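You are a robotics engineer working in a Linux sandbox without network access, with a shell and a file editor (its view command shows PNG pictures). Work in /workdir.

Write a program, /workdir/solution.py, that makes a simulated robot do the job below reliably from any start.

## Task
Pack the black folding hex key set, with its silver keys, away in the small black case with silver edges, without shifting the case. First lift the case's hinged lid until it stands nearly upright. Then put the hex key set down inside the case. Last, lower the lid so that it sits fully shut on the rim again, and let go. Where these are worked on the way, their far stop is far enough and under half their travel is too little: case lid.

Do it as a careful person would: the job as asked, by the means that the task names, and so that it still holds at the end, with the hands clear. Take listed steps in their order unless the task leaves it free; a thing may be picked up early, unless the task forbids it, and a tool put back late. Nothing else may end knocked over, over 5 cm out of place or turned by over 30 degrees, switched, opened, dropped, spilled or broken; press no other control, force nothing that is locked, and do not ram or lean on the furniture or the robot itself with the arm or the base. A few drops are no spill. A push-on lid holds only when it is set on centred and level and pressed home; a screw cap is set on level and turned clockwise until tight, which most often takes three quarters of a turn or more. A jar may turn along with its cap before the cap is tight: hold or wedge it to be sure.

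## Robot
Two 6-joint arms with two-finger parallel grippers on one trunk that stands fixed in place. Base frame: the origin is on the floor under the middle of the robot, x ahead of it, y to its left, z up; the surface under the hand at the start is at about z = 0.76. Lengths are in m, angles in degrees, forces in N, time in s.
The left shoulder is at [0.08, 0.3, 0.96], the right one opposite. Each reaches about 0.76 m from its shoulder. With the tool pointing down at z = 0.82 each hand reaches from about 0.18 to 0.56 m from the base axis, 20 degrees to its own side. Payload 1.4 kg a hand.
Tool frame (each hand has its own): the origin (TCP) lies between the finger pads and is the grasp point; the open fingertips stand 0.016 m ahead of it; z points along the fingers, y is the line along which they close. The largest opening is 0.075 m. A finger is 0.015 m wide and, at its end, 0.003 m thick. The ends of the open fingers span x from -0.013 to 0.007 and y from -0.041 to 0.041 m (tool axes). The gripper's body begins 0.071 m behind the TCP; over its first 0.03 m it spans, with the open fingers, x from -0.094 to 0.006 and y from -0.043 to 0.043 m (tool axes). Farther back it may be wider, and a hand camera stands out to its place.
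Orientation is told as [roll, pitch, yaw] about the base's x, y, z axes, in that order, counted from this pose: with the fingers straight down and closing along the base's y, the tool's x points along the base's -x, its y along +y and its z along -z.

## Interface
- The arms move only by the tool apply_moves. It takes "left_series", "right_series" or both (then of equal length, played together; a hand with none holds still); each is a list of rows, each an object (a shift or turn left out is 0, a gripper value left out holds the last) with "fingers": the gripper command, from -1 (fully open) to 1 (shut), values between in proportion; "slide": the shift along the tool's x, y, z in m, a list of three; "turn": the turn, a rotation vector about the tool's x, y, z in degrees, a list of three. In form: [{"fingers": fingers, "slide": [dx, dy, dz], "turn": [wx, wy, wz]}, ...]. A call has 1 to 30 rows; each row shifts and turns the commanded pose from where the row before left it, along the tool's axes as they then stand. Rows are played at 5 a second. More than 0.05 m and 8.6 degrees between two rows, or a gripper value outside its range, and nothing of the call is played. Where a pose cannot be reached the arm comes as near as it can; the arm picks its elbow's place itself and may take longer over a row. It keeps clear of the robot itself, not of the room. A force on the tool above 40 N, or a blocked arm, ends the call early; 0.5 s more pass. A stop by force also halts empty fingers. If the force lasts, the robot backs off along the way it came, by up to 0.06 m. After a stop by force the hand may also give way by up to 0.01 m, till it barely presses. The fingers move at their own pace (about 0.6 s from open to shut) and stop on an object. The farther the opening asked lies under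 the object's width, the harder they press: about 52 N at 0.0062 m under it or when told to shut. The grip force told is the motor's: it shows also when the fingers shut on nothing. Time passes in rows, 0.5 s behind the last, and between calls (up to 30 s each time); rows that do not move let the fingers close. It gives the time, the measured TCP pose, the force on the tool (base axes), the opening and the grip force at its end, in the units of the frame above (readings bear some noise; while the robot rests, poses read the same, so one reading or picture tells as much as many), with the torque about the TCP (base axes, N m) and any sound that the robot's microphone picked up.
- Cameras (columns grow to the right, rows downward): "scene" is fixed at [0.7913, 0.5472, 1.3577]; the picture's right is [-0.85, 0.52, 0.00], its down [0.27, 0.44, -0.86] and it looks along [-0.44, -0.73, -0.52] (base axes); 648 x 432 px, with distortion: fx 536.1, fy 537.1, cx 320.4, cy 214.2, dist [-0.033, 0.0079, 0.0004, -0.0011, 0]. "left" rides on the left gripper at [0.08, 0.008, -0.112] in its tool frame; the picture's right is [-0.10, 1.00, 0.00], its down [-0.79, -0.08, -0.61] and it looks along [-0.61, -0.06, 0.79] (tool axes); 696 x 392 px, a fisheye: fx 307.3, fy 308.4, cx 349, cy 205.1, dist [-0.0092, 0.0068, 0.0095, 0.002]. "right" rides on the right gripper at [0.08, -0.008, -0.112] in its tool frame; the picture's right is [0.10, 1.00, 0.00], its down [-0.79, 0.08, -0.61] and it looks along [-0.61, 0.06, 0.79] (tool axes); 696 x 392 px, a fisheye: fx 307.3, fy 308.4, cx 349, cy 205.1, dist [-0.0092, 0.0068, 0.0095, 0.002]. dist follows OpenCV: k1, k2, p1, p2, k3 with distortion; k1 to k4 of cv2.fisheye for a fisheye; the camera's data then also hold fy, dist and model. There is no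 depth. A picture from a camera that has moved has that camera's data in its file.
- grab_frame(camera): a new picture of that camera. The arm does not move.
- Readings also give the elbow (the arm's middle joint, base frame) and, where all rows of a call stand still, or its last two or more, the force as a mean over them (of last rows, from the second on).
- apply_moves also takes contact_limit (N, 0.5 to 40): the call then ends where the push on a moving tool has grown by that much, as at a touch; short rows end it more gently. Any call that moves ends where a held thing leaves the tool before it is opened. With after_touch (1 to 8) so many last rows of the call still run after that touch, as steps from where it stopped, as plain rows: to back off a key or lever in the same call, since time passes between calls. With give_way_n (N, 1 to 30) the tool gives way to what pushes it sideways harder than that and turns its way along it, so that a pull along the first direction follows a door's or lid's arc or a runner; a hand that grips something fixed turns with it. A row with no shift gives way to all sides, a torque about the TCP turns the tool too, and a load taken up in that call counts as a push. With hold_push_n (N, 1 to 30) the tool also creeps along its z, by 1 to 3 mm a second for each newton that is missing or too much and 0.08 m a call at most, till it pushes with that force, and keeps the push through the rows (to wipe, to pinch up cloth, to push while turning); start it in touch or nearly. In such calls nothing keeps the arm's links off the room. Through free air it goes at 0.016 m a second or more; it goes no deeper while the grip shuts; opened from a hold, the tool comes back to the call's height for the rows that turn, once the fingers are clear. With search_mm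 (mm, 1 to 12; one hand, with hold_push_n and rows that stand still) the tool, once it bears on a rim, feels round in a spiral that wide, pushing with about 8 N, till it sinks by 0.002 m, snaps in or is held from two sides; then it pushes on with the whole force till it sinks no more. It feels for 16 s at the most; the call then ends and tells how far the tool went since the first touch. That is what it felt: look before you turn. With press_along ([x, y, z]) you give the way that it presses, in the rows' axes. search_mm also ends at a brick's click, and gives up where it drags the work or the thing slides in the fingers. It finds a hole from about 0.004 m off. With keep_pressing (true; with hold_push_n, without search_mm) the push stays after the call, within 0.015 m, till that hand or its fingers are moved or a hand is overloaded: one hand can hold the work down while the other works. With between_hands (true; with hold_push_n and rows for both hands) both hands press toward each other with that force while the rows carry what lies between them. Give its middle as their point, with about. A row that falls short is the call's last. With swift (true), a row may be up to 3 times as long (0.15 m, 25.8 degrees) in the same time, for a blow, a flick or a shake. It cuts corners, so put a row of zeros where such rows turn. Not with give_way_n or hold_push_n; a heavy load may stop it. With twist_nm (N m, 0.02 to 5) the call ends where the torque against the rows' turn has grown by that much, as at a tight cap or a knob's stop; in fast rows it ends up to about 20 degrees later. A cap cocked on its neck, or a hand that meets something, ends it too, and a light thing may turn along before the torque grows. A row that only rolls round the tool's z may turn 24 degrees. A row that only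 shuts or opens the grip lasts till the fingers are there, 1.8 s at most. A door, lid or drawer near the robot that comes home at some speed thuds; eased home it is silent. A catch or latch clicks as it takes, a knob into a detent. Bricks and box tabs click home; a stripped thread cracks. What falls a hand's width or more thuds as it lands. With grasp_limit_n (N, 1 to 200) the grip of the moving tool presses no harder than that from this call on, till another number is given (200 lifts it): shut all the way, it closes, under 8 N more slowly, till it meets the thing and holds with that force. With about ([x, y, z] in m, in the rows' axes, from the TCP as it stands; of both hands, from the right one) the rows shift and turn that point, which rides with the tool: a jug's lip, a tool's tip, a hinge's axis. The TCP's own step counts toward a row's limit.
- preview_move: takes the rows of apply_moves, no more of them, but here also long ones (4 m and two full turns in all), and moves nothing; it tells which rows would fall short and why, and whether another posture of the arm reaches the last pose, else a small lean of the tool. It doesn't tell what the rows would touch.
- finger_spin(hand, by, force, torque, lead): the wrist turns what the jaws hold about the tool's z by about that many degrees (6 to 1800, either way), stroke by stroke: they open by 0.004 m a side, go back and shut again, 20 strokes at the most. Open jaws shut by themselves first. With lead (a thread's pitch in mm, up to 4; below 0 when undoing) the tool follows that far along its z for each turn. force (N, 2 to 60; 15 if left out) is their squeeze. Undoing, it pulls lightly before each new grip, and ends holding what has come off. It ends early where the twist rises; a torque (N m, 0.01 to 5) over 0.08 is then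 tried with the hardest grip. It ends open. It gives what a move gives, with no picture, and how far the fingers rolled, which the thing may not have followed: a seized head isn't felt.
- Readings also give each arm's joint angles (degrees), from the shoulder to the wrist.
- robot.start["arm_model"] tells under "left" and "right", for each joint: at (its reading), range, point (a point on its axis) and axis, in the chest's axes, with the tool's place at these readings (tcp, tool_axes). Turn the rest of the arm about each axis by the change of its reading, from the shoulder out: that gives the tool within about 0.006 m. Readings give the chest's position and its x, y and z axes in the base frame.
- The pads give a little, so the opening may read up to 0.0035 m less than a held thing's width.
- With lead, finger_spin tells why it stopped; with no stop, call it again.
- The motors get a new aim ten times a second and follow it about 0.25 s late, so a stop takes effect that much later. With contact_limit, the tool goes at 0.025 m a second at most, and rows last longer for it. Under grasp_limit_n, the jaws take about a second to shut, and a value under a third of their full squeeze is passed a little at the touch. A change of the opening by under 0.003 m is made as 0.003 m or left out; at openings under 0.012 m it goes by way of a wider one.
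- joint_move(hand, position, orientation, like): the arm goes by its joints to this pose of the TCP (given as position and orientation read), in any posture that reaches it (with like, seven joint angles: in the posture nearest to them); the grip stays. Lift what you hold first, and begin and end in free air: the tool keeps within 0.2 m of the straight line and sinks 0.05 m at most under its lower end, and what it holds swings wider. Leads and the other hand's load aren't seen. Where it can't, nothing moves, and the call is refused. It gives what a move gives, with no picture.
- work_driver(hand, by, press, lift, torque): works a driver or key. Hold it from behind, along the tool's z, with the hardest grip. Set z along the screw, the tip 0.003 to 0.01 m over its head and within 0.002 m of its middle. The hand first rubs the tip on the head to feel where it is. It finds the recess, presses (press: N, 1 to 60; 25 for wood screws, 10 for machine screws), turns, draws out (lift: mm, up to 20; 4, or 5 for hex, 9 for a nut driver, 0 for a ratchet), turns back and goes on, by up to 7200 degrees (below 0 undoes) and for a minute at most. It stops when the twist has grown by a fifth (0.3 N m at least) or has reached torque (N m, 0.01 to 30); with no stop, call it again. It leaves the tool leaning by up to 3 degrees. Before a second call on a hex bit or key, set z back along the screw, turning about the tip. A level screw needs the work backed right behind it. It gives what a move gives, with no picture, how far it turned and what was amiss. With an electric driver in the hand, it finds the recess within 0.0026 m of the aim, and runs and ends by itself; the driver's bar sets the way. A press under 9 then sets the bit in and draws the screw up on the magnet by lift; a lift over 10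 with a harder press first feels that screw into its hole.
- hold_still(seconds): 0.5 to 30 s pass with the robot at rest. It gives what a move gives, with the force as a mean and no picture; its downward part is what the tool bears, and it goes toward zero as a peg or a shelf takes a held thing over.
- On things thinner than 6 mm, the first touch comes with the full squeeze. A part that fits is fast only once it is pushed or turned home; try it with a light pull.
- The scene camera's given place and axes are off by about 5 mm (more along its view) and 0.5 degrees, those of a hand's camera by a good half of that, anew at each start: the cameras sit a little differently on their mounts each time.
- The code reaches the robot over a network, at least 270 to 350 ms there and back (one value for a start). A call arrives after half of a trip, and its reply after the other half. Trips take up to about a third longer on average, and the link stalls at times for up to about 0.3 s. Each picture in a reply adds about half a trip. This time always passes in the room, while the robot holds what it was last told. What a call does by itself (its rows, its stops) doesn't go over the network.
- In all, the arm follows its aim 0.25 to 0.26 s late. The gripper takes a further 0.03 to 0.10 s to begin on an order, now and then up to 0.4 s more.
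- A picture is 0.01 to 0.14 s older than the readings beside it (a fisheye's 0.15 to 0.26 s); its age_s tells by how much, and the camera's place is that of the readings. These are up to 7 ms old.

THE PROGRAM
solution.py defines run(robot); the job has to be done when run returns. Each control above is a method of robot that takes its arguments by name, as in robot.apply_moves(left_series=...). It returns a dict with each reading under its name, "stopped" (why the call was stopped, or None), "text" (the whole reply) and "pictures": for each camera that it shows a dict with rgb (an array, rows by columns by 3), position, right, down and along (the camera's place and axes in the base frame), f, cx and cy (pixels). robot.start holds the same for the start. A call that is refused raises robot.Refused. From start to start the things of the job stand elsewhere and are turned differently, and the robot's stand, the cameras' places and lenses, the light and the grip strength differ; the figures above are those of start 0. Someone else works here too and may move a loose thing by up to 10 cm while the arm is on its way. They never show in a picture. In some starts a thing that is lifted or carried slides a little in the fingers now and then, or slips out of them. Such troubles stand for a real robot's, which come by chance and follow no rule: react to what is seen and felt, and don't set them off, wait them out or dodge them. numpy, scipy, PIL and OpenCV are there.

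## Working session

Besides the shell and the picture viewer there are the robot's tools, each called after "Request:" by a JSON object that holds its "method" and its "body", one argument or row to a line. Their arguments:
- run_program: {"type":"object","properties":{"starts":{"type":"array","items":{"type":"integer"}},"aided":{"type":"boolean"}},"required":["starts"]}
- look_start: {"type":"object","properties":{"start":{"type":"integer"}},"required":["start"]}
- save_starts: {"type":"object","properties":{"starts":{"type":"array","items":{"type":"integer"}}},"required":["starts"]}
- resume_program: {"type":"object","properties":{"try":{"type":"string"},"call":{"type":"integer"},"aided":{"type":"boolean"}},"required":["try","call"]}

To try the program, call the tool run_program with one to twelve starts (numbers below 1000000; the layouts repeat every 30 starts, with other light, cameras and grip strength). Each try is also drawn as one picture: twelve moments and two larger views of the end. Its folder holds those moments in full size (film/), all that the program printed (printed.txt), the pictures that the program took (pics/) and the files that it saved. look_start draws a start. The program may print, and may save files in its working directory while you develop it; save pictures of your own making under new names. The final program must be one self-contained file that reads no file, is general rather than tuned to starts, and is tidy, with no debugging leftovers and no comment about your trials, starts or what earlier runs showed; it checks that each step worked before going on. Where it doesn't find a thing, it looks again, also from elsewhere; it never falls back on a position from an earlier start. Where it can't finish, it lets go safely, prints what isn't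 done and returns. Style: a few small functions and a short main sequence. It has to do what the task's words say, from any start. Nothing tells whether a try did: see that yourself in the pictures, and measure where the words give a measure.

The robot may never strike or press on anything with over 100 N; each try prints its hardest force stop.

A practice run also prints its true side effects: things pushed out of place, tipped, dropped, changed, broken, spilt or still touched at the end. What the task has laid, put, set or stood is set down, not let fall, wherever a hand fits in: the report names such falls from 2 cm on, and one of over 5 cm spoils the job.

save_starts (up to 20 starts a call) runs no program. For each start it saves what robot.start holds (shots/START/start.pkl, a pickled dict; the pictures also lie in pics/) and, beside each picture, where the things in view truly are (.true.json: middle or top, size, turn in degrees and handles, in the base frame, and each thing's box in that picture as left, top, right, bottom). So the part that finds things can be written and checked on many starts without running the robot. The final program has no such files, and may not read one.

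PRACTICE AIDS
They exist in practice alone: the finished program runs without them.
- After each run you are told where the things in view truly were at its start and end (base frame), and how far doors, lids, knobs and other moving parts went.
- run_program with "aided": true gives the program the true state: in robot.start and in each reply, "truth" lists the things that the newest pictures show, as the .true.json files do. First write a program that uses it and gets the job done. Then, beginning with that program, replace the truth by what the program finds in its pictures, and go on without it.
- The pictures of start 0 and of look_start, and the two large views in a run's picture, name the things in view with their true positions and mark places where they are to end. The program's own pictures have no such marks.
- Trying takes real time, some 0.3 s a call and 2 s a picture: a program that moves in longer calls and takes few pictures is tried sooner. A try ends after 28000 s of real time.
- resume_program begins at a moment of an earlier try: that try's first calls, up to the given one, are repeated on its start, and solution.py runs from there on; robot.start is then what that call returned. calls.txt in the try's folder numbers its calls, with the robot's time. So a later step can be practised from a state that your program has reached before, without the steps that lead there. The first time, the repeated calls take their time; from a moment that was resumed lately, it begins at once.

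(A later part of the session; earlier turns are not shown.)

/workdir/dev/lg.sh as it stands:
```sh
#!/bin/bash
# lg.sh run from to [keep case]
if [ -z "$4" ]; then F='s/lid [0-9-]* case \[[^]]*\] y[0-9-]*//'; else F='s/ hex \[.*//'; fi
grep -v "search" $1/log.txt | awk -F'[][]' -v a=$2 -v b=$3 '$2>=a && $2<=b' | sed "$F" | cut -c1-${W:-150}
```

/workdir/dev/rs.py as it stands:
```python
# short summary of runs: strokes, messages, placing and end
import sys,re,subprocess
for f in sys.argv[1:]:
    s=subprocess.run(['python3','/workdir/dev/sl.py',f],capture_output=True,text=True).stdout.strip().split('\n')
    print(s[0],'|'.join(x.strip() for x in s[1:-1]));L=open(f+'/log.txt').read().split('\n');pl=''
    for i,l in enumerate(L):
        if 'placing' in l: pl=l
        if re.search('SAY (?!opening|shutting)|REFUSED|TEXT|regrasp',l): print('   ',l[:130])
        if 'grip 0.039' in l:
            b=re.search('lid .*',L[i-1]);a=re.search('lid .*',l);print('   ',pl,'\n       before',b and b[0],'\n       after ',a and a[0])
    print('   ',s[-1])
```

Request:
{"method": "run_program", "body": {
  "starts": [128,143,145,140,129,130,131,122],
  "aided": true
}}

```text
start 128: the program ran to its end; ended at 471 s after 250 calls; force stops 0; side effects: none; picture: runs/033_start128/film.png
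truly, at the start (base frame, m): case lid middle [0.728, 0.059, 0.861], turned to -0.0 degrees (shut 0.0, open 88.0); folding hex key set middle [0.554, -0.016, 0.77], turned 95.0 degrees; instrument case middle [0.728, 0.059, 0.805], turned 93.0 degrees; cycle key middle [0.482, -0.392, 0.82], slid to -0.0 (shut 0.0, open 0.003); mode switch middle [0.455, -0.421, 0.823], slid to 0.0 (shut 0.0, open 0.016); open key middle [0.529, -0.345, 0.82], slid to -0.0 (shut 0.0, open 0.003); printed wedge middle [0.312, -0.24, 0.764], turned -135.0 degrees; claw driver middle [0.502, -0.403, 0.788], turned -135.0 degrees; driver power switch middle [0.485, -0.451, 0.823], slid to 0.0 (shut 0.0, open 0.016); steel base plate middle [0.354, -0.527, 0.766], turned -135.0 degrees; wooden test cylinder middle [0.654, -0.449, 0.815], turned -135.0 degrees; thin hex key middle [0.549, -0.005, 0.782], turned to 13.0 degrees (shut 0.0, open 180.0); thick hex key middle [0.555, -0.008, 0.781], turned to 9.0 degrees (shut 0.0, open 180.0); thinnest hex key middle [0.544, -0.002, 0.782], turned to 17.0 degrees (shut 0.0, open 180.0); thickest hex key middle [0.561, -0.011, 0.779], turned to 3.8 degrees (shut 0.0, open 180.0); driver mains cord middle [0.702, -0.522, 0.917]
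truly, at the end (base frame, m): case lid middle [0.72, 0.062, 0.861], turned to -0.0 degrees (shut 0.0, open 88.0); instrument case middle [0.72, 0.062, 0.805], turned 89.0 degrees; mode switch middle [0.455, -0.421, 0.823], slid to 0.0 (shut 0.0, open 0.016); cycle key middle [0.482, -0.392, 0.82], slid to -0.0 (shut 0.0, open 0.003); close key middle [0.506, -0.368, 0.82], slid to -0.0 (shut 0.0, open 0.003); driver power switch middle [0.485, -0.451, 0.823], slid to 0.0 (shut 0.0, open 0.016); open key middle [0.529, -0.345, 0.82], slid to -0.0 (shut 0.0, open 0.003); claw driver middle [0.502, -0.403, 0.788], turned -135.0 degrees; steel base plate middle [0.354, -0.527, 0.766], turned -135.0 degrees
truly, parts that move: case lid turns from 0 (shut) to 88 (open) degrees: -0 at the start, -0 to 80 on the way, -0 at the end; cycle key slides from 0 (shut) to 3 (open) mm: -0 at the start, -0 to -0 on the way, -0 at the end; mode switch slides from 0 (shut) to 16 (open) mm: 0 at the start, 0 to 0 on the way, 0 at the end; open key slides from 0 (shut) to 3 (open) mm: -0 at the start, -0 to -0 on the way, -0 at the end; driver power switch slides from 0 (shut) to 16 (open) mm: 0 at the start, 0 to 0 on the way, 0 at the end; thin hex key turns from 0 (shut) to 180 (open) degrees: 13 at the start, 12.6 to 13 on the way, 12.6 at the end; thick hex key turns from 0 (shut) to 180 (open) degrees: 9 at the start, 7.1 to 9 on the way, 7.1 at the end; thinnest hex key turns from 0 (shut) to 180 (open) degrees: 17 at the start, 16.8 to 17 on the way, 16.8 at the end

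start 143: the program ran to its end; ended at 446 s after 231 calls; force stops 0; side effects: none; picture: runs/033_start143/film.png
truly, at the start (base frame, m): case lid middle [0.73, 0.079, 0.861], turned to -0.0 degrees (shut 0.0, open 88.0); folding hex key set middle [0.653, 0.165, 0.77], turned 42.0 degrees; instrument case middle [0.73, 0.079, 0.805], turned 60.0 degrees; mode switch middle [0.455, -0.351, 0.823], slid to 0.0 (shut 0.0, open 0.016); cycle key middle [0.482, -0.321, 0.82], slid to -0.0 (shut 0.0, open 0.003); close key middle [0.506, -0.298, 0.82], slid to -0.0 (shut 0.0, open 0.003); claw driver middle [0.502, -0.332, 0.788], turned -135.0 degrees; open key middle [0.529, -0.274, 0.82], slid to -0.0 (shut 0.0, open 0.003); printed wedge middle [0.312, -0.169, 0.764], turned -135.0 degrees; steel base plate middle [0.354, -0.456, 0.766], turned -135.0 degrees; wooden test cylinder middle [0.654, -0.378, 0.815], turned -135.0 degrees; thinnest hex key middle [0.658, 0.181, 0.782], turned to 17.0 degrees (shut 0.0, open 180.0); thin hex key middle [0.658, 0.176, 0.782], turned to 13.0 degrees (shut 0.0, open 180.0); thick hex key middle [0.659, 0.169, 0.781], turned to 9.0 degrees (shut 0.0, open 180.0); thickest hex key middle [0.66, 0.162, 0.779], turned to 3.8 degrees (shut 0.0, open 180.0); flat mailer middle [0.439, -0.612, 0.781], turned -107.0 degrees
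truly, at the end (base frame, m): case lid middle [0.72, 0.076, 0.861], turned to -0.0 degrees (shut 0.0, open 88.0); instrument case middle [0.72, 0.077, 0.805], turned 54.0 degrees; mode switch middle [0.455, -0.351, 0.823], slid to 0.0 (shut 0.0, open 0.016); cycle key middle [0.482, -0.321, 0.82], slid to -0.0 (shut 0.0, open 0.003); driver power switch middle [0.485, -0.38, 0.823], slid to 0.0 (shut 0.0, open 0.016); close key middle [0.506, -0.298, 0.82], slid to -0.0 (shut 0.0, open 0.003); open key middle [0.529, -0.274, 0.82], slid to -0.0 (shut 0.0, open 0.003); steel base plate middle [0.354, -0.456, 0.766], turned -135.0 degrees; claw driver middle [0.502, -0.332, 0.788], turned -135.0 degrees; plain carton middle [0.413, -0.694, 1.02], turned -107.0 degrees; supply carton middle [0.423, -0.689, 0.894], turned -107.0 degrees
truly, parts that move: case lid turns from 0 (shut) to 88 (open) degrees: -0 at the start, -0 to 88 on the way, -0 at the end; mode switch slides from 0 (shut) to 16 (open) mm: 0 at the start, 0 to 0 on the way, 0 at the end; cycle key slides from 0 (shut) to 3 (open) mm: -0 at the start, -0 to -0 on the way, -0 at the end; close key slides from 0 (shut) to 3 (open) mm: -0 at the start, -0 to -0 on the way, -0 at the end; open key slides from 0 (shut) to 3 (open) mm: -0 at the start, -0 to -0 on the way, -0 at the end; thinnest hex key turns from 0 (shut) to 180 (open) degrees: 17 at the start, 10.2 to 17.1 on the way, 10.2 at the end; thin hex key turns from 0 (shut) to 180 (open) degrees: 13 at the start, 7.5 to 13.1 on the way, 7.5 at the end; thick hex key turns from 0 (shut) to 180 (open) degrees: 9 at the start, 4.8 to 9.1 on the way, 4.8 at the end

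start 145: the program ran to its end; ended at 387 s after 194 calls; force stops 0; side effects: none; picture: runs/033_start145/film.png
truly, at the start (base frame, m): case lid middle [0.65, 0.025, 0.861], turned to -0.0 degrees (shut 0.0, open 88.0); folding hex key set middle [0.503, -0.042, 0.77], turned -147.0 degrees; instrument case middle [0.65, 0.025, 0.805], turned 89.0 degrees; mode switch middle [0.526, -0.351, 0.823], slid to 0.0 (shut 0.0, open 0.016); cycle key middle [0.553, -0.321, 0.82], slid to -0.0 (shut 0.0, open 0.003); printed wedge middle [0.383, -0.169, 0.764], turned -135.0 degrees; driver power switch middle [0.556, -0.38, 0.823], slid to 0.0 (shut 0.0, open 0.016); close key middle [0.576, -0.298, 0.82], slid to -0.0 (shut 0.0, open 0.003); steel base plate middle [0.425, -0.456, 0.766], turned -135.0 degrees; claw driver middle [0.573, -0.332, 0.788], turned -135.0 degrees; open key middle [0.6, -0.274, 0.82], slid to -0.0 (shut 0.0, open 0.003); thinnest hex key middle [0.495, -0.057, 0.782], turned to 17.0 degrees (shut 0.0, open 180.0); thin hex key middle [0.496, -0.052, 0.782], turned to 13.0 degrees (shut 0.0, open 180.0); thick hex key middle [0.496, -0.045, 0.781], turned to 9.0 degrees (shut 0.0, open 180.0); thickest hex key middle [0.496, -0.038, 0.779], turned to 3.8 degrees (shut 0.0, open 180.0); wooden test cylinder middle [0.725, -0.378, 0.815], turned -135.0 degrees
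truly, at the end (base frame, m): case lid middle [0.643, 0.022, 0.861], turned to -0.0 degrees (shut 0.0, open 88.0); folding hex key set middle [0.633, 0.021, 0.775], turned 95.0 degrees; instrument case middle [0.643, 0.022, 0.805], turned 87.0 degrees; mode switch middle [0.526, -0.351, 0.823], slid to 0.0 (shut 0.0, open 0.016); printed wedge middle [0.383, -0.169, 0.764], turned -135.0 degrees; cycle key middle [0.553, -0.321, 0.82], slid to -0.0 (shut 0.0, open 0.003); steel base plate middle [0.425, -0.456, 0.766], turned -135.0 degrees; driver power switch middle [0.556, -0.38, 0.823], slid to 0.0 (shut 0.0, open 0.016); close key middle [0.576, -0.298, 0.82], slid to -0.0 (shut 0.0, open 0.003); open key middle [0.6, -0.274, 0.82], slid to -0.0 (shut 0.0, open 0.003); claw driver middle [0.573, -0.332, 0.788], turned -135.0 degrees; plain carton middle [0.484, -0.694, 1.02], turned -107.0 degrees
truly, parts that move: case lid turns from 0 (shut) to 88 (open) degrees: -0 at the start, -0 to 82 on the way, -0 at the end; mode switch slides from 0 (shut) to 16 (open) mm: 0 at the start, 0 to 0 on the way, 0 at the end; cycle key slides from 0 (shut) to 3 (open) mm: -0 at the start, -0 to -0 on the way, -0 at the end; driver power switch slides from 0 (shut) to 16 (open) mm: 0 at the start, 0 to 0 on the way, 0 at the end; close key slides from 0 (shut) to 3 (open) mm: -0 at the start, -0 to -0 on the way, -0 at the end; open key slides from 0 (shut) to 3 (open) mm: -0 at the start, -0 to -0 on the way, -0 at the end; thinnest hex key turns from 0 (shut) to 180 (open) degrees: 17 at the start, 16.5 to 17 on the way, 16.5 at the end; thin hex key turns from 0 (shut) to 180 (open) degrees: 13 at the start, 11.8 to 13 on the way, 11.8 at the end

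start 140: the program ran to its end; ended at 374 s after 188 calls; force stops 0; side effects: none; picture: runs/033_start140/film.png
truly, at the start (base frame, m): case lid middle [0.682, 0.116, 0.861], turned to -0.0 degrees (shut 0.0, open 88.0); folding hex key set middle [0.501, 0.076, 0.77], turned 6.0 degrees; instrument case middle [0.682, 0.117, 0.805], turned 62.0 degrees; mode switch middle [0.42, -0.315, 0.823], slid to 0.0 (shut 0.0, open 0.016); cycle key middle [0.447, -0.286, 0.82], slid to -0.0 (shut 0.0, open 0.003); driver power switch middle [0.45, -0.345, 0.823], slid to 0.0 (shut 0.0, open 0.016); close key middle [0.47, -0.262, 0.82], slid to -0.0 (shut 0.0, open 0.003); claw driver middle [0.467, -0.297, 0.788], turned -135.0 degrees; open key middle [0.494, -0.239, 0.82], slid to -0.0 (shut 0.0, open 0.003); steel base plate middle [0.319, -0.421, 0.766], turned -135.0 degrees; wooden test cylinder middle [0.619, -0.343, 0.815], turned -135.0 degrees; printed wedge middle [0.276, -0.134, 0.764], turned -135.0 degrees; thinnest hex key middle [0.515, 0.086, 0.782], turned to 17.0 degrees (shut 0.0, open 180.0); thin hex key middle [0.512, 0.081, 0.782], turned to 13.0 degrees (shut 0.0, open 180.0); thick hex key middle [0.509, 0.076, 0.781], turned to 9.0 degrees (shut 0.0, open 180.0); thickest hex key middle [0.506, 0.069, 0.779], turned to 3.8 degrees (shut 0.0, open 180.0)
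truly, at the end (base frame, m): case lid middle [0.678, 0.117, 0.861], turned to -0.0 degrees (shut 0.0, open 88.0); instrument case middle [0.678, 0.117, 0.805], turned 59.0 degrees; mode switch middle [0.42, -0.315, 0.823], slid to 0.0 (shut 0.0, open 0.016); cycle key middle [0.447, -0.286, 0.82], slid to -0.0 (shut 0.0, open 0.003); driver power switch middle [0.45, -0.345, 0.823], slid to 0.0 (shut 0.0, open 0.016); close key middle [0.47, -0.262, 0.82], slid to -0.0 (shut 0.0, open 0.003); open key middle [0.494, -0.239, 0.82], slid to -0.0 (shut 0.0, open 0.003); steel base plate middle [0.319, -0.421, 0.766], turned -135.0 degrees; claw driver middle [0.467, -0.297, 0.788], turned -135.0 degrees; printed wedge middle [0.276, -0.134, 0.764], turned -135.0 degrees; plain carton middle [0.378, -0.658, 1.02], turned -107.0 degrees; supply carton middle [0.388, -0.654, 0.894], turned -107.0 degrees; wooden test cylinder middle [0.619, -0.343, 0.815], turned -135.0 degrees; flat mailer middle [0.403, -0.576, 0.781], turned -107.0 degrees; driver mains cord middle [0.667, -0.416, 0.917]
truly, parts that move: case lid turns from 0 (shut) to 88 (open) degrees: -0 at the start, -0 to 88 on the way, -0 at the end; mode switch slides from 0 (shut) to 16 (open) mm: 0 at the start, 0 to 0 on the way, 0 at the end; cycle key slides from 0 (shut) to 3 (open) mm: -0 at the start, -0 to -0 on the way, -0 at the end; driver power switch slides from 0 (shut) to 16 (open) mm: 0 at the start, 0 to 0 on the way, 0 at the end; close key slides from 0 (shut) to 3 (open) mm: -0 at the start, -0 to -0 on the way, -0 at the end; open key slides from 0 (shut) to 3 (open) mm: -0 at the start, -0 to -0 on the way, -0 at the end; thinnest hex key turns from 0 (shut) to 180 (open) degrees: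 17 at the start, 0 to 17 on the way, -0 at the end; thin hex key turns from 0 (shut) to 180 (open) degrees: 13 at the start, 0.3 to 13.2 on the way, 0.3 at the end

start 129: the program ran to its end; ended at 442 s after 228 calls; force stops 0; side effects: none; picture: runs/033_start129/film.png
truly, at the start (base frame, m): case lid middle [0.611, -0.161, 0.861], turned to -0.0 degrees (shut 0.0, open 88.0); folding hex key set middle [0.663, 0.037, 0.77], turned -45.0 degrees; instrument case middle [0.611, -0.161, 0.805], turned 67.0 degrees; mode switch middle [0.491, -0.386, 0.823], slid to 0.0 (shut 0.0, open 0.016); cycle key middle [0.518, -0.356, 0.82], slid to -0.0 (shut 0.0, open 0.003); close key middle [0.541, -0.333, 0.82], slid to -0.0 (shut 0.0, open 0.003); printed wedge middle [0.347, -0.204, 0.764], turned -135.0 degrees; open key middle [0.564, -0.31, 0.82], slid to -0.0 (shut 0.0, open 0.003); driver power switch middle [0.52, -0.416, 0.823], slid to 0.0 (shut 0.0, open 0.016); claw driver middle [0.537, -0.368, 0.788], turned -135.0 degrees; steel base plate middle [0.39, -0.491, 0.766], turned -135.0 degrees; wooden test cylinder middle [0.689, -0.414, 0.815], turned -135.0 degrees; flat mailer middle [0.474, -0.647, 0.781], turned -107.0 degrees; socket middle [0.708, 0.1, 0.774], turned -135.0 degrees; driver mains cord middle [0.737, -0.487, 0.917]; thickest hex key middle [0.661, 0.029, 0.779], turned to 3.8 degrees (shut 0.0, open 180.0)
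truly, at the end (base frame, m): case lid middle [0.605, -0.161, 0.861], turned to -0.0 degrees (shut 0.0, open 88.0); folding hex key set middle [0.603, -0.156, 0.775], turned 65.0 degrees; instrument case middle [0.605, -0.161, 0.805], turned 64.0 degrees; mode switch middle [0.491, -0.386, 0.823], slid to 0.0 (shut 0.0, open 0.016); printed wedge middle [0.347, -0.204, 0.764], turned -135.0 degrees; cycle key middle [0.518, -0.356, 0.82], slid to -0.0 (shut 0.0, open 0.003); close key middle [0.541, -0.333, 0.82], slid to -0.0 (shut 0.0, open 0.003); driver power switch middle [0.52, -0.416, 0.823], slid to 0.0 (shut 0.0, open 0.016); open key middle [0.564, -0.31, 0.82], slid to -0.0 (shut 0.0, open 0.003); steel base plate middle [0.39, -0.491, 0.766], turned -135.0 degrees; claw driver middle [0.537, -0.368, 0.788], turned -135.0 degrees
truly, parts that move: case lid turns from 0 (shut) to 88 (open) degrees: -0 at the start, -0 to 88 on the way, -0 at the end; mode switch slides from 0 (shut) to 16 (open) mm: 0 at the start, 0 to 0 on the way, 0 at the end; cycle key slides from 0 (shut) to 3 (open) mm: -0 at the start, -0 to -0 on the way, -0 at the end; close key slides from 0 (shut) to 3 (open) mm: -0 at the start, -0 to -0 on the way, -0 at the end; open key slides from 0 (shut) to 3 (open) mm: -0 at the start, -0 to 1 on the way, -0 at the end; driver power switch slides from 0 (shut) to 16 (open) mm: 0 at the start, 0 to 0 on the way, 0 at the end; thickest hex key turns from 0 (shut) to 180 (open) degrees: 3.8 at the start, 0 to 3.8 on the way, -0 at the end; thick hex key turns from 0 (shut) to 180 (open) degrees: 9 at the start, 7.4 to 9 on the way, 7.4 at the end

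start 130: the program ran to its end; ended at 366 s after 191 calls; force stops 0; side effects: none; picture: runs/033_start130/film.png
truly, at the start (base frame, m): case lid middle [0.606, -0.124, 0.861], turned to -0.0 degrees (shut 0.0, open 88.0); folding hex key set middle [0.474, -0.072, 0.77], turned -57.0 degrees; instrument case middle [0.606, -0.124, 0.805], turned 71.0 degrees; mode switch middle [0.491, -0.386, 0.823], slid to 0.0 (shut 0.0, open 0.016); cycle key middle [0.518, -0.356, 0.82], slid to -0.0 (shut 0.0, open 0.003); close key middle [0.541, -0.333, 0.82], slid to -0.0 (shut 0.0, open 0.003); printed wedge middle [0.347, -0.204, 0.764], turned -135.0 degrees; driver power switch middle [0.52, -0.416, 0.823], slid to 0.0 (shut 0.0, open 0.016); open key middle [0.564, -0.31, 0.82], slid to -0.0 (shut 0.0, open 0.003); claw driver middle [0.537, -0.368, 0.788], turned -135.0 degrees; steel base plate middle [0.39, -0.491, 0.766], turned -135.0 degrees; thickest hex key middle [0.47, -0.079, 0.779], turned to 3.8 degrees (shut 0.0, open 180.0); thick hex key middle [0.477, -0.079, 0.781], turned to 9.0 degrees (shut 0.0, open 180.0); thin hex key middle [0.484, -0.079, 0.782], turned to 13.0 degrees (shut 0.0, open 180.0); thinnest hex key middle [0.489, -0.08, 0.782], turned to 17.0 degrees (shut 0.0, open 180.0); wooden test cylinder middle [0.689, -0.414, 0.815], turned -135.0 degrees
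truly, at the end (base frame, m): case lid middle [0.595, -0.119, 0.861], turned to -0.0 degrees (shut 0.0, open 88.0); folding hex key set middle [0.602, -0.114, 0.775], turned 71.0 degrees; instrument case middle [0.595, -0.119, 0.805], turned 69.0 degrees; mode switch middle [0.491, -0.386, 0.823], slid to 0.0 (shut 0.0, open 0.016); printed wedge middle [0.347, -0.204, 0.764], turned -135.0 degrees; cycle key middle [0.518, -0.356, 0.82], slid to -0.0 (shut 0.0, open 0.003); close key middle [0.541, -0.333, 0.82], slid to -0.0 (shut 0.0, open 0.003); driver power switch middle [0.52, -0.416, 0.823], slid to 0.0 (shut 0.0, open 0.016); open key middle [0.564, -0.31, 0.82], slid to -0.0 (shut 0.0, open 0.003); steel base plate middle [0.39, -0.491, 0.766], turned -135.0 degrees; claw driver middle [0.537, -0.368, 0.788], turned -135.0 degrees
truly, parts that move: case lid turns from 0 (shut) to 88 (open) degrees: -0 at the start, -0 to 88 on the way, -0 at the end; mode switch slides from 0 (shut) to 16 (open) mm: 0 at the start, 0 to 0 on the way, 0 at the end; cycle key slides from 0 (shut) to 3 (open) mm: -0 at the start, -0 to -0 on the way, -0 at the end; close key slides from 0 (shut) to 3 (open) mm: -0 at the start, -0 to -0 on the way, -0 at the end; driver power switch slides from 0 (shut) to 16 (open) mm: 0 at the start, 0 to 0 on the way, 0 at the end; open key slides from 0 (shut) to 3 (open) mm: -0 at the start, -0 to -0 on the way, -0 at the end; thickest hex key turns from 0 (shut) to 180 (open) degrees: 3.8 at the start, -0 to 3.8 on the way, -0 at the end; thick hex key turns from 0 (shut) to 180 (open) degrees: 9 at the start, 6.9 to 9 on the way, 6.9 at the end

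start 131: the program ran to its end; ended at 317 s after 170 calls; force stops 0; side effects: none; picture: runs/033_start131/film.png
truly, at the start (base frame, m): case lid middle [0.708, 0.055, 0.861], turned to -0.0 degrees (shut 0.0, open 88.0); folding hex key set middle [0.53, 0.107, 0.77], turned -9.0 degrees; instrument case middle [0.708, 0.054, 0.805], turned -146.0 degrees; mode switch middle [0.455, -0.351, 0.823], slid to 0.0 (shut 0.0, open 0.016); cycle key middle [0.482, -0.321, 0.82], slid to -0.0 (shut 0.0, open 0.003); close key middle [0.506, -0.298, 0.82], slid to -0.0 (shut 0.0, open 0.003); driver power switch middle [0.485, -0.38, 0.823], slid to 0.0 (shut 0.0, open 0.016); claw driver middle [0.502, -0.332, 0.788], turned -135.0 degrees; open key middle [0.529, -0.274, 0.82], slid to -0.0 (shut 0.0, open 0.003); printed wedge middle [0.312, -0.169, 0.764], turned -135.0 degrees; steel base plate middle [0.354, -0.456, 0.766], turned -135.0 degrees; thinnest hex key middle [0.546, 0.113, 0.782], turned to 17.0 degrees (shut 0.0, open 180.0); thin hex key middle [0.541, 0.11, 0.782], turned to 13.0 degrees (shut 0.0, open 180.0); thick hex key middle [0.537, 0.105, 0.781], turned to 9.0 degrees (shut 0.0, open 180.0); thickest hex key middle [0.532, 0.099, 0.779], turned to 3.8 degrees (shut 0.0, open 180.0); wooden test cylinder middle [0.654, -0.378, 0.815], turned -135.0 degrees
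truly, at the end (base frame, m): case lid middle [0.709, 0.054, 0.861], turned to -0.0 degrees (shut 0.0, open 88.0); folding hex key set middle [0.712, 0.049, 0.775], turned 24.0 degrees; instrument case middle [0.709, 0.054, 0.805], turned -147.0 degrees; mode switch middle [0.455, -0.351, 0.823], slid to 0.0 (shut 0.0, open 0.016); cycle key middle [0.482, -0.321, 0.82], slid to -0.0 (shut 0.0, open 0.003); driver power switch middle [0.485, -0.38, 0.823], slid to 0.0 (shut 0.0, open 0.016); close key middle [0.506, -0.298, 0.82], slid to -0.0 (shut 0.0, open 0.003); printed wedge middle [0.312, -0.169, 0.764], turned -135.0 degrees; open key middle [0.529, -0.274, 0.82], slid to -0.0 (shut 0.0, open 0.003); steel base plate middle [0.354, -0.456, 0.766], turned -135.0 degrees; claw driver middle [0.502, -0.332, 0.788], turned -135.0 degrees; plain carton middle [0.413, -0.694, 1.02], turned -107.0 degrees; wooden test cylinder middle [0.654, -0.378, 0.815], turned -135.0 degrees; supply carton middle [0.423, -0.689, 0.894], turned -107.0 degrees; flat mailer middle [0.439, -0.612, 0.781], turned -107.0 degrees
truly, parts that move: case lid turns from 0 (shut) to 88 (open) degrees: -0 at the start, -0 to 88 on the way, -0 at the end; mode switch slides from 0 (shut) to 16 (open) mm: 0 at the start, 0 to 0 on the way, 0 at the end; cycle key slides from 0 (shut) to 3 (open) mm: -0 at the start, -0 to -0 on the way, -0 at the end; close key slides from 0 (shut) to 3 (open) mm: -0 at the start, -0 to -0 on the way, -0 at the end; driver power switch slides from 0 (shut) to 16 (open) mm: 0 at the start, 0 to 0 on the way, 0 at the end; open key slides from 0 (shut) to 3 (open) mm: -0 at the start, -0 to -0 on the way, -0 at the end; thinnest hex key turns from 0 (shut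) to 180 (open) degrees: 17 at the start, 16.7 to 17 on the way, 16.7 at the end; thin hex key turns from 0 (shut) to 180 (open) degrees: 13 at the start, 12.3 to 13 on the way, 12.3 at the end

start 122: the program ran to its end; ended at 298 s after 162 calls; force stops 0; side effects: none; picture: runs/033_start122/film.png
truly, at the start (base frame, m): case lid middle [0.641, -0.07, 0.861], turned to -0.0 degrees (shut 0.0, open 88.0); folding hex key set middle [0.443, -0.042, 0.77], turned -1.0 degrees; instrument case middle [0.641, -0.069, 0.805], turned 47.0 degrees; mode switch middle [0.491, -0.315, 0.823], slid to 0.0 (shut 0.0, open 0.016); cycle key middle [0.518, -0.286, 0.82], slid to -0.0 (shut 0.0, open 0.003); driver power switch middle [0.52, -0.345, 0.823], slid to 0.0 (shut 0.0, open 0.016); close key middle [0.541, -0.262, 0.82], slid to -0.0 (shut 0.0, open 0.003); steel base plate middle [0.39, -0.421, 0.766], turned -135.0 degrees; claw driver middle [0.537, -0.297, 0.788], turned -135.0 degrees; open key middle [0.564, -0.239, 0.82], slid to -0.0 (shut 0.0, open 0.003); printed wedge middle [0.347, -0.134, 0.764], turned -135.0 degrees; thickest hex key middle [0.446, -0.05, 0.779], turned to 3.8 degrees (shut 0.0, open 180.0); thick hex key middle [0.45, -0.043, 0.781], turned to 9.0 degrees (shut 0.0, open 180.0); thin hex key middle [0.454, -0.038, 0.782], turned to 13.0 degrees (shut 0.0, open 180.0); thinnest hex key middle [0.458, -0.034, 0.782], turned to 17.0 degrees (shut 0.0, open 180.0); wooden test cylinder middle [0.689, -0.343, 0.815], turned -135.0 degrees
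truly, at the end (base frame, m): case lid middle [0.642, -0.068, 0.861], turned to -0.0 degrees (shut 0.0, open 88.0); instrument case middle [0.642, -0.068, 0.805], turned 48.0 degrees; mode switch middle [0.491, -0.315, 0.823], slid to 0.0 (shut 0.0, open 0.016); cycle key middle [0.518, -0.286, 0.82], slid to -0.0 (shut 0.0, open 0.003); driver power switch middle [0.52, -0.345, 0.823], slid to 0.0 (shut 0.0, open 0.016); steel base plate middle [0.39, -0.421, 0.766], turned -135.0 degrees; printed wedge middle [0.347, -0.134, 0.764], turned -135.0 degrees; close key middle [0.541, -0.262, 0.82], slid to -0.0 (shut 0.0, open 0.003); claw driver middle [0.537, -0.297, 0.788], turned -135.0 degrees; open key middle [0.564, -0.239, 0.82], slid to -0.0 (shut 0.0, open 0.003); plain carton middle [0.449, -0.658, 1.02], turned -107.0 degrees; supply carton middle [0.458, -0.654, 0.894], turned -107.0 degrees; flat mailer middle [0.474, -0.576, 0.781], turned -107.0 degrees
truly, parts that move: case lid turns from 0 (shut) to 88 (open) degrees: -0 at the start, -0 to 88 on the way, -0 at the end; mode switch slides from 0 (shut) to 16 (open) mm: 0 at the start, 0 to 0 on the way, 0 at the end; cycle key slides from 0 (shut) to 3 (open) mm: -0 at the start, -0 to -0 on the way, -0 at the end; driver power switch slides from 0 (shut) to 16 (open) mm: 0 at the start, 0 to 0 on the way, 0 at the end; close key slides from 0 (shut) to 3 (open) mm: -0 at the start, -0 to -0 on the way, -0 at the end; open key slides from 0 (shut) to 3 (open) mm: -0 at the start, -0 to -0 on the way, -0 at the end; thickest hex key turns from 0 (shut) to 180 (open) degrees: 3.8 at the start, -0 to 3.8 on the way, -0 at the end; thick hex key turns from 0 (shut) to 180 (open) degrees: 9 at the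 start, 6.9 to 9 on the way, 6.9 at the end
```

```bash
cd /workdir && python3 dev/rs.py runs/033* | cut -c1-520 | sed 's/the held thing left the tool/slip/g' | grep -v before
```

```text
== runs/033_start122 5 draw r p-59 s0.1 g64 -0->59 d[ 1. -0.] y1 z1 [slip]|35 lift r p5 s0.4 g86 59->88 d[0. 0.] y0 z0|122 push l p35 s0.0 g-3 88->-0 d[0. 0.] y0 z0
    [111] placing [3.7 -42.5 7.5 -12.8 1.2] low 19 mid [-12.8 1.2 58.8] 
       after  lid 88 case [2.1 0.6 0.0] y1 hex [2.7 11.9 16.0] y3 t1
    [162] end lid -0 case [1.4 -0.0 0.0] y1 hex [3.5 12.6 15.0] y3 t0
== runs/033_start128 5 draw l p-84 s-0.0 g86 -0->-0 d[0. 0.] y0 z0 [the arm was blocked (hand on something o] [the lid is out of reach]|27 draw l p-84 s0.2 g86 -0->-0 d[-0. -1.] y0 z0 [the arm was blocked (hand on something o] [the lid is out of reach] [the lid is out of reach] [the lid is out of reach] [the lid is out of reach]|51 draw l p-84 s0.0 g86 -0->76 d[ 4. 11.] y-4 z0|95 draw r p-78 s0.3 g86 76->78 d[0. 0.] y0 z1|207 push l p32 s0.0 g-3 80->-0 d[0. 0.] y0 z0
    [122] regrasp 46.4 left [3.7 36.9 -0.4 -1.5 0.0 6.8 -13.3 175.6]
    [163] SAY putting the hex key set in: the case was not clearly seen from close by
    [195] placing [10.7 45.2 -12.8 14.9 -5.8] low 122 mid [14.9 -5.8 163.9] 
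       after  lid 80 case [3.4 7.8 0.0] y-4 hex [-8.2 12.9 15.0] y-5 t0
    [250] end lid -0 case [3.4 7.8 0.0] y-4 hex [-7.2 13.9 15.0] y-4 t0
== runs/033_start129 5 draw r p-39 s0.3 g64 -0->56 d[-2.  2.] y-1 z0 [slip]|33 draw l p-75 s0.2 g86 56->60 d[-0.  3.] y-1 z6|63 lift r p7 s0.2 g86 60->88 d[-0.  1.] y-1 z0|186 push r p38 s-0.0 g-3 88->-0 d[0. 0.] y0 z0
    [91] regrasp 26.9 left [-32.9 -38.9 0.4 -1.0 0.5 -167.5 -75.7 22.8]
    [176] placing [3.4 -39.4 5.7 -10.2 -0.9] low 21 mid [-10.2 -0.9 58.9] 
       after  lid 88 case [-1.8 6.8 1.0] y-3 hex [3.2 2.7 15.0] y1 t1
    [228] end lid -0 case [-2.3 5.5 0.0] y-3 hex [3.6 4.0 15.0] y1 t0
== runs/033_start130 9 draw r p-41 s0.3 g64 -0->56 d[-1.  2.] y-1 z0 [slip]|37 draw l p-72 s0.3 g86 56->73 d[2. 8.] y0 z3|67 lift r p11 s-0.0 g86 73->88 d[0. 0.] y0 z0|151 push r p36 s-0.0 g-3 88->-0 d[-0.  1.] y0 z0
    [93] regrasp 12.0 right [-17.2 -29.0 0.8 -1.0 0.3 -77.5 -185.9 46.3]
    [140] placing [5.2 -26.2 1.4 -7.9 -5.2] low 25 mid [-7.9 -5.2 54.1] 
       after  lid 88 case [1.1 12.0 0.0] y-2 hex [7.2 -4.7 16.0] y2 t1
    [191] end lid -0 case [1.1 12.0 0.0] y-2 hex [7.2 -4.7 15.0] y2 t0
== runs/033_start131 9 hook l p17 s-0.1 g47 -0->46 d[-1.  1.] y-2 z0|41 lift l p12 s0.0 g86 46->88 d[0. 0.] y0 z0|129 push r p16 s0.2 g-3 88->-0 d[0. 0.] y1 z0
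    [118] placing [171.5 -34.9 -20.7 8.3 -2.0] low 32 mid [8.3 -2.0 69.7] 
       after  lid 88 case [-0.8 0.6 0.0] y-2 hex [-0.7 6.4 15.0] y172 t0
    [170] end lid -0 case [-0.8 0.6 0.0] y-1 hex [0.2 5.8 15.0] y171 t0
== runs/033_start140 5 draw l p-55 s0.1 g64 -0->61 d[-1.  2.] y-2 z0 [slip]|35 lift r p0 s-0.2 g86 61->88 d[-0.  2.] y-1 z0|149 push l p38 s-0.0 g-3 88->-0 d[-1. -0.] y0 z0
    [66] regrasp 29.0 left [-3.1 -31.4 0.3 0.2 -0.0 -127.7 -159.1 -69.8]
    [89] SAY putting the hex key set in: stopped (right hand): slip; the commanded pose is now the measured on
    [93] regrasp 29.6 left [2.3 18.2 -1.0 -0.2 0.0 -90.7 -202.4 129.2]
    [140] placing [182.5 32.0 -88.6 -7.9 0.3] low 83 mid [-7.9 0.3 120.7] 
       after  lid 88 case [-1.0 4.0 0.0] y-3 hex [2.6 13.2 23.0] y179 t47
    [188] end lid -0 case [-1.9 3.5 0.0] y-3 hex [2.9 14.6 23.0] y179 t46
== runs/033_start143 5 draw l p-75 s0.1 g86 -0->50 d[-2.  3.] y-2 z0 [slip]|33 draw l p-67 s0.4 g86 50->35 d[-2. -1.] y0 z9|66 draw l p-68 s0.2 g86 35->73 d[-2.  7.] y-2 z3|99 lift r p3 s0.1 g86 73->88 d[-0.  1.] y-1 z0|188 push l p43 s-0.1 g-3 88->-0 d[1. 0.] y0 z0
    [127] regrasp 33.9 left [-24.3 -37.0 0.2 -11.8 0.6 -106.4 -150.6 -30.4]
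    [151] REFUSED joint_move it found no way there; nothing moved
    [178] placing [-15.0 50.0 -164.6 13.7 0.1] low 110 mid [13.7 0.1 153.7] 
       after  lid 88 case [-7.6 7.2 0.0] y-6 hex [-11.7 7.6 18.0] y-7 t166
    [231] end lid -0 case [-6.7 7.7 0.0] y-6 hex [-12.5 7.0 18.0] y-7 t168
== runs/033_start145 5 draw r p-61 s0.2 g86 -0->61 d[1. 2.] y-1 z0 [slip]|36 draw l p-72 s0.3 g86 61->82 d[-1.  5.] y0 z2|155 push r p42 s-0.0 g-3 82->-0 d[0. 0.] y0 z0
    [67] regrasp 54.8 right [-0.9 27.4 -0.3 -1.6 1.4 -188.4 -167.2 -89.8]
    [88] SAY putting the hex key set in: stopped in row 8 (left hand): slip; the commanded pose is now the mea
    [96] regrasp 31.9 right [-8.6 14.0 -0.3 0.4 0.1 -13.4 -148.3 92.9]
    [144] placing [8.6 49.6 2.4 7.7 -5.0] low 100 mid [7.7 -5.0 142.0] 
       after  lid 82 case [-3.1 6.9 0.0] y-2 hex [-1.5 9.9 15.0] y8 t0
    [194] end lid -0 case [-3.1 6.9 0.0] y-2 hex [-1.5 9.9 15.0] y8 t0
```

```bash
cd /workdir && W=200 dev/lg.sh runs/033_start128 0 125 k | sed 's/ case \[/ c[/'
```

```text
[5] plan draw left 8.0 86.0 [-6.0 -83.5 0.0 -0.0 1.0 7.3]
[5] l grip 0.075 {} -> 0.0749 lid -0 c[0.0 0.0 0.0] y0
[6] l travel [-25.0 53.0 35.0 33.0 10.0 -1.0] [0.1 -0.7 1.4 -0.3 -0.2 -0.0] 
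[8] l case 12 q0.87 [-1.1 2.7 -2.0 -0.4 -1.9 0.6 1.7 0.0] a0.0 lid -0 c[0.0 0.0 0.0] y0
[9] l grip 0.034 {} -> 0.0342 lid -0 c[0.0 0.0 0.0] y0
[12] l travel [-26.0 76.0 23.0 -16.0 21.0 -4.0] [0.3 -0.8 0.2 0.4 -0.5 0.2] 
[13]   move [-0.4 0.5 -0.7] 34.2 [-13.6 7.1 2.4] lid -0 c[0.0 0.0 0.0] y0
[15] l case 3 q0.69 [4.9 2.1 0.9 0.2 -0.0 -0.4 0.3 0.0] a0.0 lid -0 c[0.0 0.0 0.0] y0
[16]   move [-0.0 0.4 -0.1] 34.2 [-11.7 4.8 2.9] lid -0 c[0.0 0.0 0.0] y0
[18] l case 3 q0.51 [5.2 -1.7 -4.8 -0.0 -1.2 0.1 0.0 0.0] a0.0 lid -0 c[0.0 0.0 0.0] y0
[19] STOP stopped in row 30 (left hand): the arm was blocked (hand on something outside); the commanded pose is now the measured one
[19] SAY opening the lid: stopped in row 30 (left hand): the arm was blocked (hand on something outside); the commanded pose is now the measured one
[20]   move [-0.7 -0.2 -12.8] 34.2 [6.7 -3.2 -2.9] lid -0 c[0.0 0.0 0.0] y0
[24] SAY opening the lid: the lid is out of reach
[24] plan draw right 9.4 86.0 [7.0 -83.7 0.0 -0.0 1.0 0.0]
[24] r grip 0.075 {} -> 0.0749 lid -0 c[0.0 0.0 0.0] y0
[25] r travel [31.0 57.0 33.0 25.0 -5.0 -0.0] [-0.0 -0.5 -0.7 0.7 0.2 0.1] 
[27] r case 12 q0.85 [-0.5 3.7 -0.9 0.3 -5.2 -0.8 -2.8 0.0] a0.0 lid -0 c[0.0 0.0 0.0] y0
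[27] SAY opening the lid: the lid is out of reach
[27] plan draw left 9.9 86.0 [-6.6 -83.8 0.0 0.2 1.0 0.0]
[28] l grip 0.075 {} -> 0.0749 lid -0 c[0.0 0.0 0.0] y0
[30] l travel [-24.0 54.0 35.0 35.0 10.0 -4.0] [0.1 -0.3 0.4 0.2 -0.3 0.2] 
[32] l case 12 q0.90 [1.1 -0.8 -1.1 -1.5 1.1 0.4 0.0 0.0] a0.0 lid -0 c[0.0 0.0 0.0] y0
[33] l grip 0.034 {} -> 0.0346 lid -0 c[0.0 0.0 0.0] y0
[36] l travel [-26.0 76.0 24.0 -16.0 20.0 -4.0] [0.2 -0.8 -0.0 0.2 -0.1 0.0] 
[37]   move [0.5 -0.2 0.1] 34.6 [-7.6 4.4 1.9] lid -0 c[0.0 0.0 0.0] y0
[39] l case 3 q0.67 [2.0 1.6 0.8 0.4 -0.1 -0.4 -0.3 0.0] a0.0 lid -0 c[0.0 0.0 0.0] y0
[40]   move [-0.6 -0.3 -2.4] 34.6 [-15.3 7.3 2.7] lid -0 c[0.0 0.0 0.0] y0
[42] l case 3 q0.58 [6.1 -2.2 -4.7 0.0 -1.1 0.0 0.2 0.0] a0.0 lid -0 c[0.0 0.0 0.0] y0
[43] STOP stopped in row 30 (left hand): the arm was blocked (hand on something outside); the commanded pose is now the measured one
[43] SAY opening the lid: stopped in row 30 (left hand): the arm was blocked (hand on something outside); the commanded pose is now the measured one
[44]   move [-1.0 0.7 -17.2] 34.6 [10.6 -5.7 -2.6] lid -0 c[-0.1 -1.0 0.0] y0
[48] SAY opening the lid: the lid is out of reach
[49] SAY opening the lid: the lid is out of reach
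[50] SAY opening the lid: the lid is out of reach
[51] SAY opening the lid: the lid is out of reach
[51] plan draw left 10.0 86.0 [-8.0 -83.9 0.0 0.0 1.0 0.0]
[52] l grip 0.075 {} -> 0.0749 lid -0 c[-0.1 -1.0 0.0] y0
[53] l travel [-24.0 54.0 34.0 35.0 8.0 -3.0] [0.1 -0.7 0.6 -0.2 -0.4 0.3] 
[55] l case 12 q0.87 [0.6 1.2 -0.4 -1.2 1.0 0.3 0.0 0.0] a0.0 lid -0 c[-0.1 -1.0 0.0] y0
[56] l grip 0.034 {} -> 0.0346 lid -0 c[-0.1 -1.0 0.0] y0
[59] l travel [-26.0 75.0 24.0 -15.0 21.0 -5.0] [0.1 -0.8 0.5 -0.1 -0.2 0.2] 
[60]   move [-0.4 0.9 -3.1] 34.6 [-9.2 4.1 0.9] lid -0 c[-0.1 -1.0 0.0] y0
[62] l case 3 q0.64 [0.6 3.5 0.5 0.2 -0.1 -0.2 -0.4 0.0] a0.0 lid -0 c[-0.1 -1.0 0.0] y0
[63]   move [0.1 -0.2 -1.6] 34.6 [-4.5 2.3 1.2] lid -0 c[-0.1 -1.0 0.0] y0
[65] l case 3 q0.66 [0.9 3.1 0.1 -0.0 -0.1 0.0 -0.2 0.0] a0.0 lid -0 c[-0.1 -1.0 0.0] y0
[67]   move [-1.0 -0.7 -0.2] 34.6 [9.3 -3.7 -3.0] lid -0 c[-0.1 -1.0 0.0] y0
[68]   move [0.8 0.1 5.7] 34.6 [-8.7 3.3 1.9] lid -0 c[-0.1 -1.0 0.0] y0
[69] l grip 0 {'force': 4.5} -> 0.0198 lid -0 c[0.9 -1.1 0.0] y0
[70]   move [-0.3 -1.6 -4.0] 19.8 [9.1 -3.4 -2.2] lid 0 c[2.1 1.9 0.0] y-1
[71]   move [0.4 1.7 -5.7] 20.2 [7.6 -3.0 -2.9] lid 1 c[3.2 3.8 0.0] y-1
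[72]   move [-0.7 -0.1 -6.1] 19.8 [8.5 -2.7 -4.3] lid 2 c[4.3 4.8 0.0] y-1
[73]   move [-1.6 0.7 -6.4] 19.8 [8.4 -3.3 -4.0] lid 4 c[4.3 5.8 0.0] y-1
[74]   move [-1.9 0.1 -5.7] 19.8 [-3.0 1.5 -1.9] lid 6 c[5.4 6.7 0.0] y-1
[75]   move [-0.8 1.2 -5.8] 19.8 [6.3 -3.7 -3.4] lid 9 c[4.3 5.8 0.0] y-1
[76]   move [-1.0 0.5 -3.9] 19.8 [8.6 -3.6 -2.2] lid 14 c[4.3 5.8 0.0] y-1
[77]   move [-0.1 0.7 -2.6] 19.8 [10.7 -4.1 -3.6] lid 18 c[4.3 4.8 0.0] y-1
[78]   move [-1.0 -0.0 -1.2] 20.2 [3.0 -1.6 -3.3] lid 25 c[4.3 4.8 0.0] y-1
[79]   move [-0.1 -0.0 -0.9] 20.2 [9.1 -3.0 -3.0] lid 30 c[4.3 4.8 0.0] y-1
[80]   move [0.2 -0.2 -0.0] 19.8 [10.3 -3.8 -3.3] lid 37 c[4.3 4.8 0.0] y-1
[81]   move [0.2 0.2 1.1] 19.8 [9.4 -3.5 -3.4] lid 43 c[4.3 4.8 0.0] y-1
[82]   move [-0.3 -0.3 1.9] 19.8 [8.0 -3.9 -2.5] lid 50 c[4.3 4.8 0.0] y-1
[83]   move [-0.2 0.3 2.8] 19.8 [6.1 -3.4 -4.8] lid 56 c[4.3 5.8 0.0] y-1
[84]   move [0.6 -1.5 1.8] 19.8 [8.0 -3.3 -2.1] lid 62 c[4.4 6.8 0.0] y-2
[85]   move [0.8 -0.4 2.9] 19.8 [2.1 -0.8 -4.4] lid 66 c[4.4 7.8 0.0] y-3
[86]   move [0.9 0.0 3.4] 19.8 [7.9 -3.3 -2.1] lid 71 c[4.5 8.8 0.0] y-4
[87]   move [1.2 -0.1 4.3] 19.8 [10.6 -5.7 -2.3] lid 76 c[4.5 9.8 0.0] y-4
[88]   move [1.4 0.7 4.7] 19.8 [7.3 -4.1 -1.8] lid 76 c[3.5 9.8 0.0] y-4
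[89] l grip 0.034 {} -> 0.0338 lid 76 c[3.5 9.8 0.0] y-4
[90]   move [1.2 -0.4 7.5] 33.8 [4.4 -2.6 -1.3] lid 76 c[3.5 9.8 0.0] y-4
[93] l travel [-12.0 40.0 51.0 31.0 -16.0 2.0] [0.2 -1.0 0.3 -0.2 0.1 -0.1] 
[95] l case 12 q0.73 [-11.7 -2.2 0.0 -3.0 -0.1 1.2 -0.1 -5.3] a78.7 lid 76 c[3.5 9.8 0.0] y-4
[95] plan draw right 3.6 86.0 [0.4 -78.4 0.0 0.3 1.0 9.0]
[95] r grip 0.075 {} -> 0.0749 lid 76 c[3.5 9.8 0.0] y-4
[97] r travel [24.0 51.0 36.0 36.0 11.0 3.0] [-0.0 -0.5 -0.9 1.5 -0.4 -0.1] 
[99] r case 12 q0.87 [1.4 0.7 -1.3 0.6 0.0 -1.0 -0.2 -3.1] a80.9 lid 76 c[3.5 9.8 0.0] y-4
[100] r grip 0.034 {} -> 0.0338 lid 76 c[3.5 9.8 0.0] y-4
[103] r travel [34.0 57.0 44.0 -8.0 -32.0 10.0] [0.1 -0.3 -0.4 0.2 -0.0 -0.0] 
[104]   move [0.4 -0.3 -2.5] 33.8 [-2.8 -1.5 2.2] lid 76 c[3.5 9.8 0.0] y-4
[106] r case 3 out of view lid 76 c[3.5 9.8 0.0] y-4
[107]   move [-1.1 -0.1 -4.6] 33.8 [-1.2 -0.6 0.5] lid 76 c[3.5 9.8 0.0] y-4
[109] r case 3 q0.89 [0.4 -1.3 -0.4 0.0 -0.2 0.0 0.2 0.1] a81.0 lid 76 c[3.5 9.8 0.0] y-4
[110]   move [-0.3 -0.1 0.4] 33.8 [-7.5 -4.9 -0.2] lid 76 c[3.5 9.8 0.0] y-4
[111]   move [0.3 0.7 3.9] 33.8 [-7.6 -4.9 0.1] lid 76 c[3.5 9.8 0.0] y-4
[112] r grip 0 {'force': 4.5} -> 0.0198 lid 76 c[4.5 9.8 0.0] y-4
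[113]   move [1.3 2.5 3.4] 19.8 [8.0 3.8 -1.1] lid 77 c[4.6 11.8 1.0] y-4
[114] r grip 0.034 {} -> 0.0338 lid 78 c[3.5 9.8 0.0] y-4
[115]   move [0.5 -0.9 0.4] 33.8 [5.2 2.3 -2.0] lid 78 c[3.5 9.8 0.0] y-4
[118] r travel [26.0 48.0 41.0 33.0 7.0 1.0] [0.0 -0.9 -0.3 0.1 -0.2 -0.0] 
[120] r case 12 q0.88 [1.1 -0.8 -1.1 0.0 0.2 -0.1 -0.0 -1.3] a82.7 lid 78 c[3.5 9.8 0.0] y-4
[120] pickplan left 41.9 [-32.7 36.7 -0.5 -6.1 0.0 14.8 49.1 -14.3 9.6 -3.7]
[122] regrasp 46.4 left [3.7 36.9 -0.4 -1.5 0.0 6.8 -13.3 175.6]
[123] l grip 0.075 {} -> 0.0749 lid 78 c[3.5 9.8 0.0] y-4
[124] l travel [-26.0 53.0 36.0 58.0 -20.0 41.0] [0.1 -0.7 1.1 -0.7 0.3 -0.3] 
```

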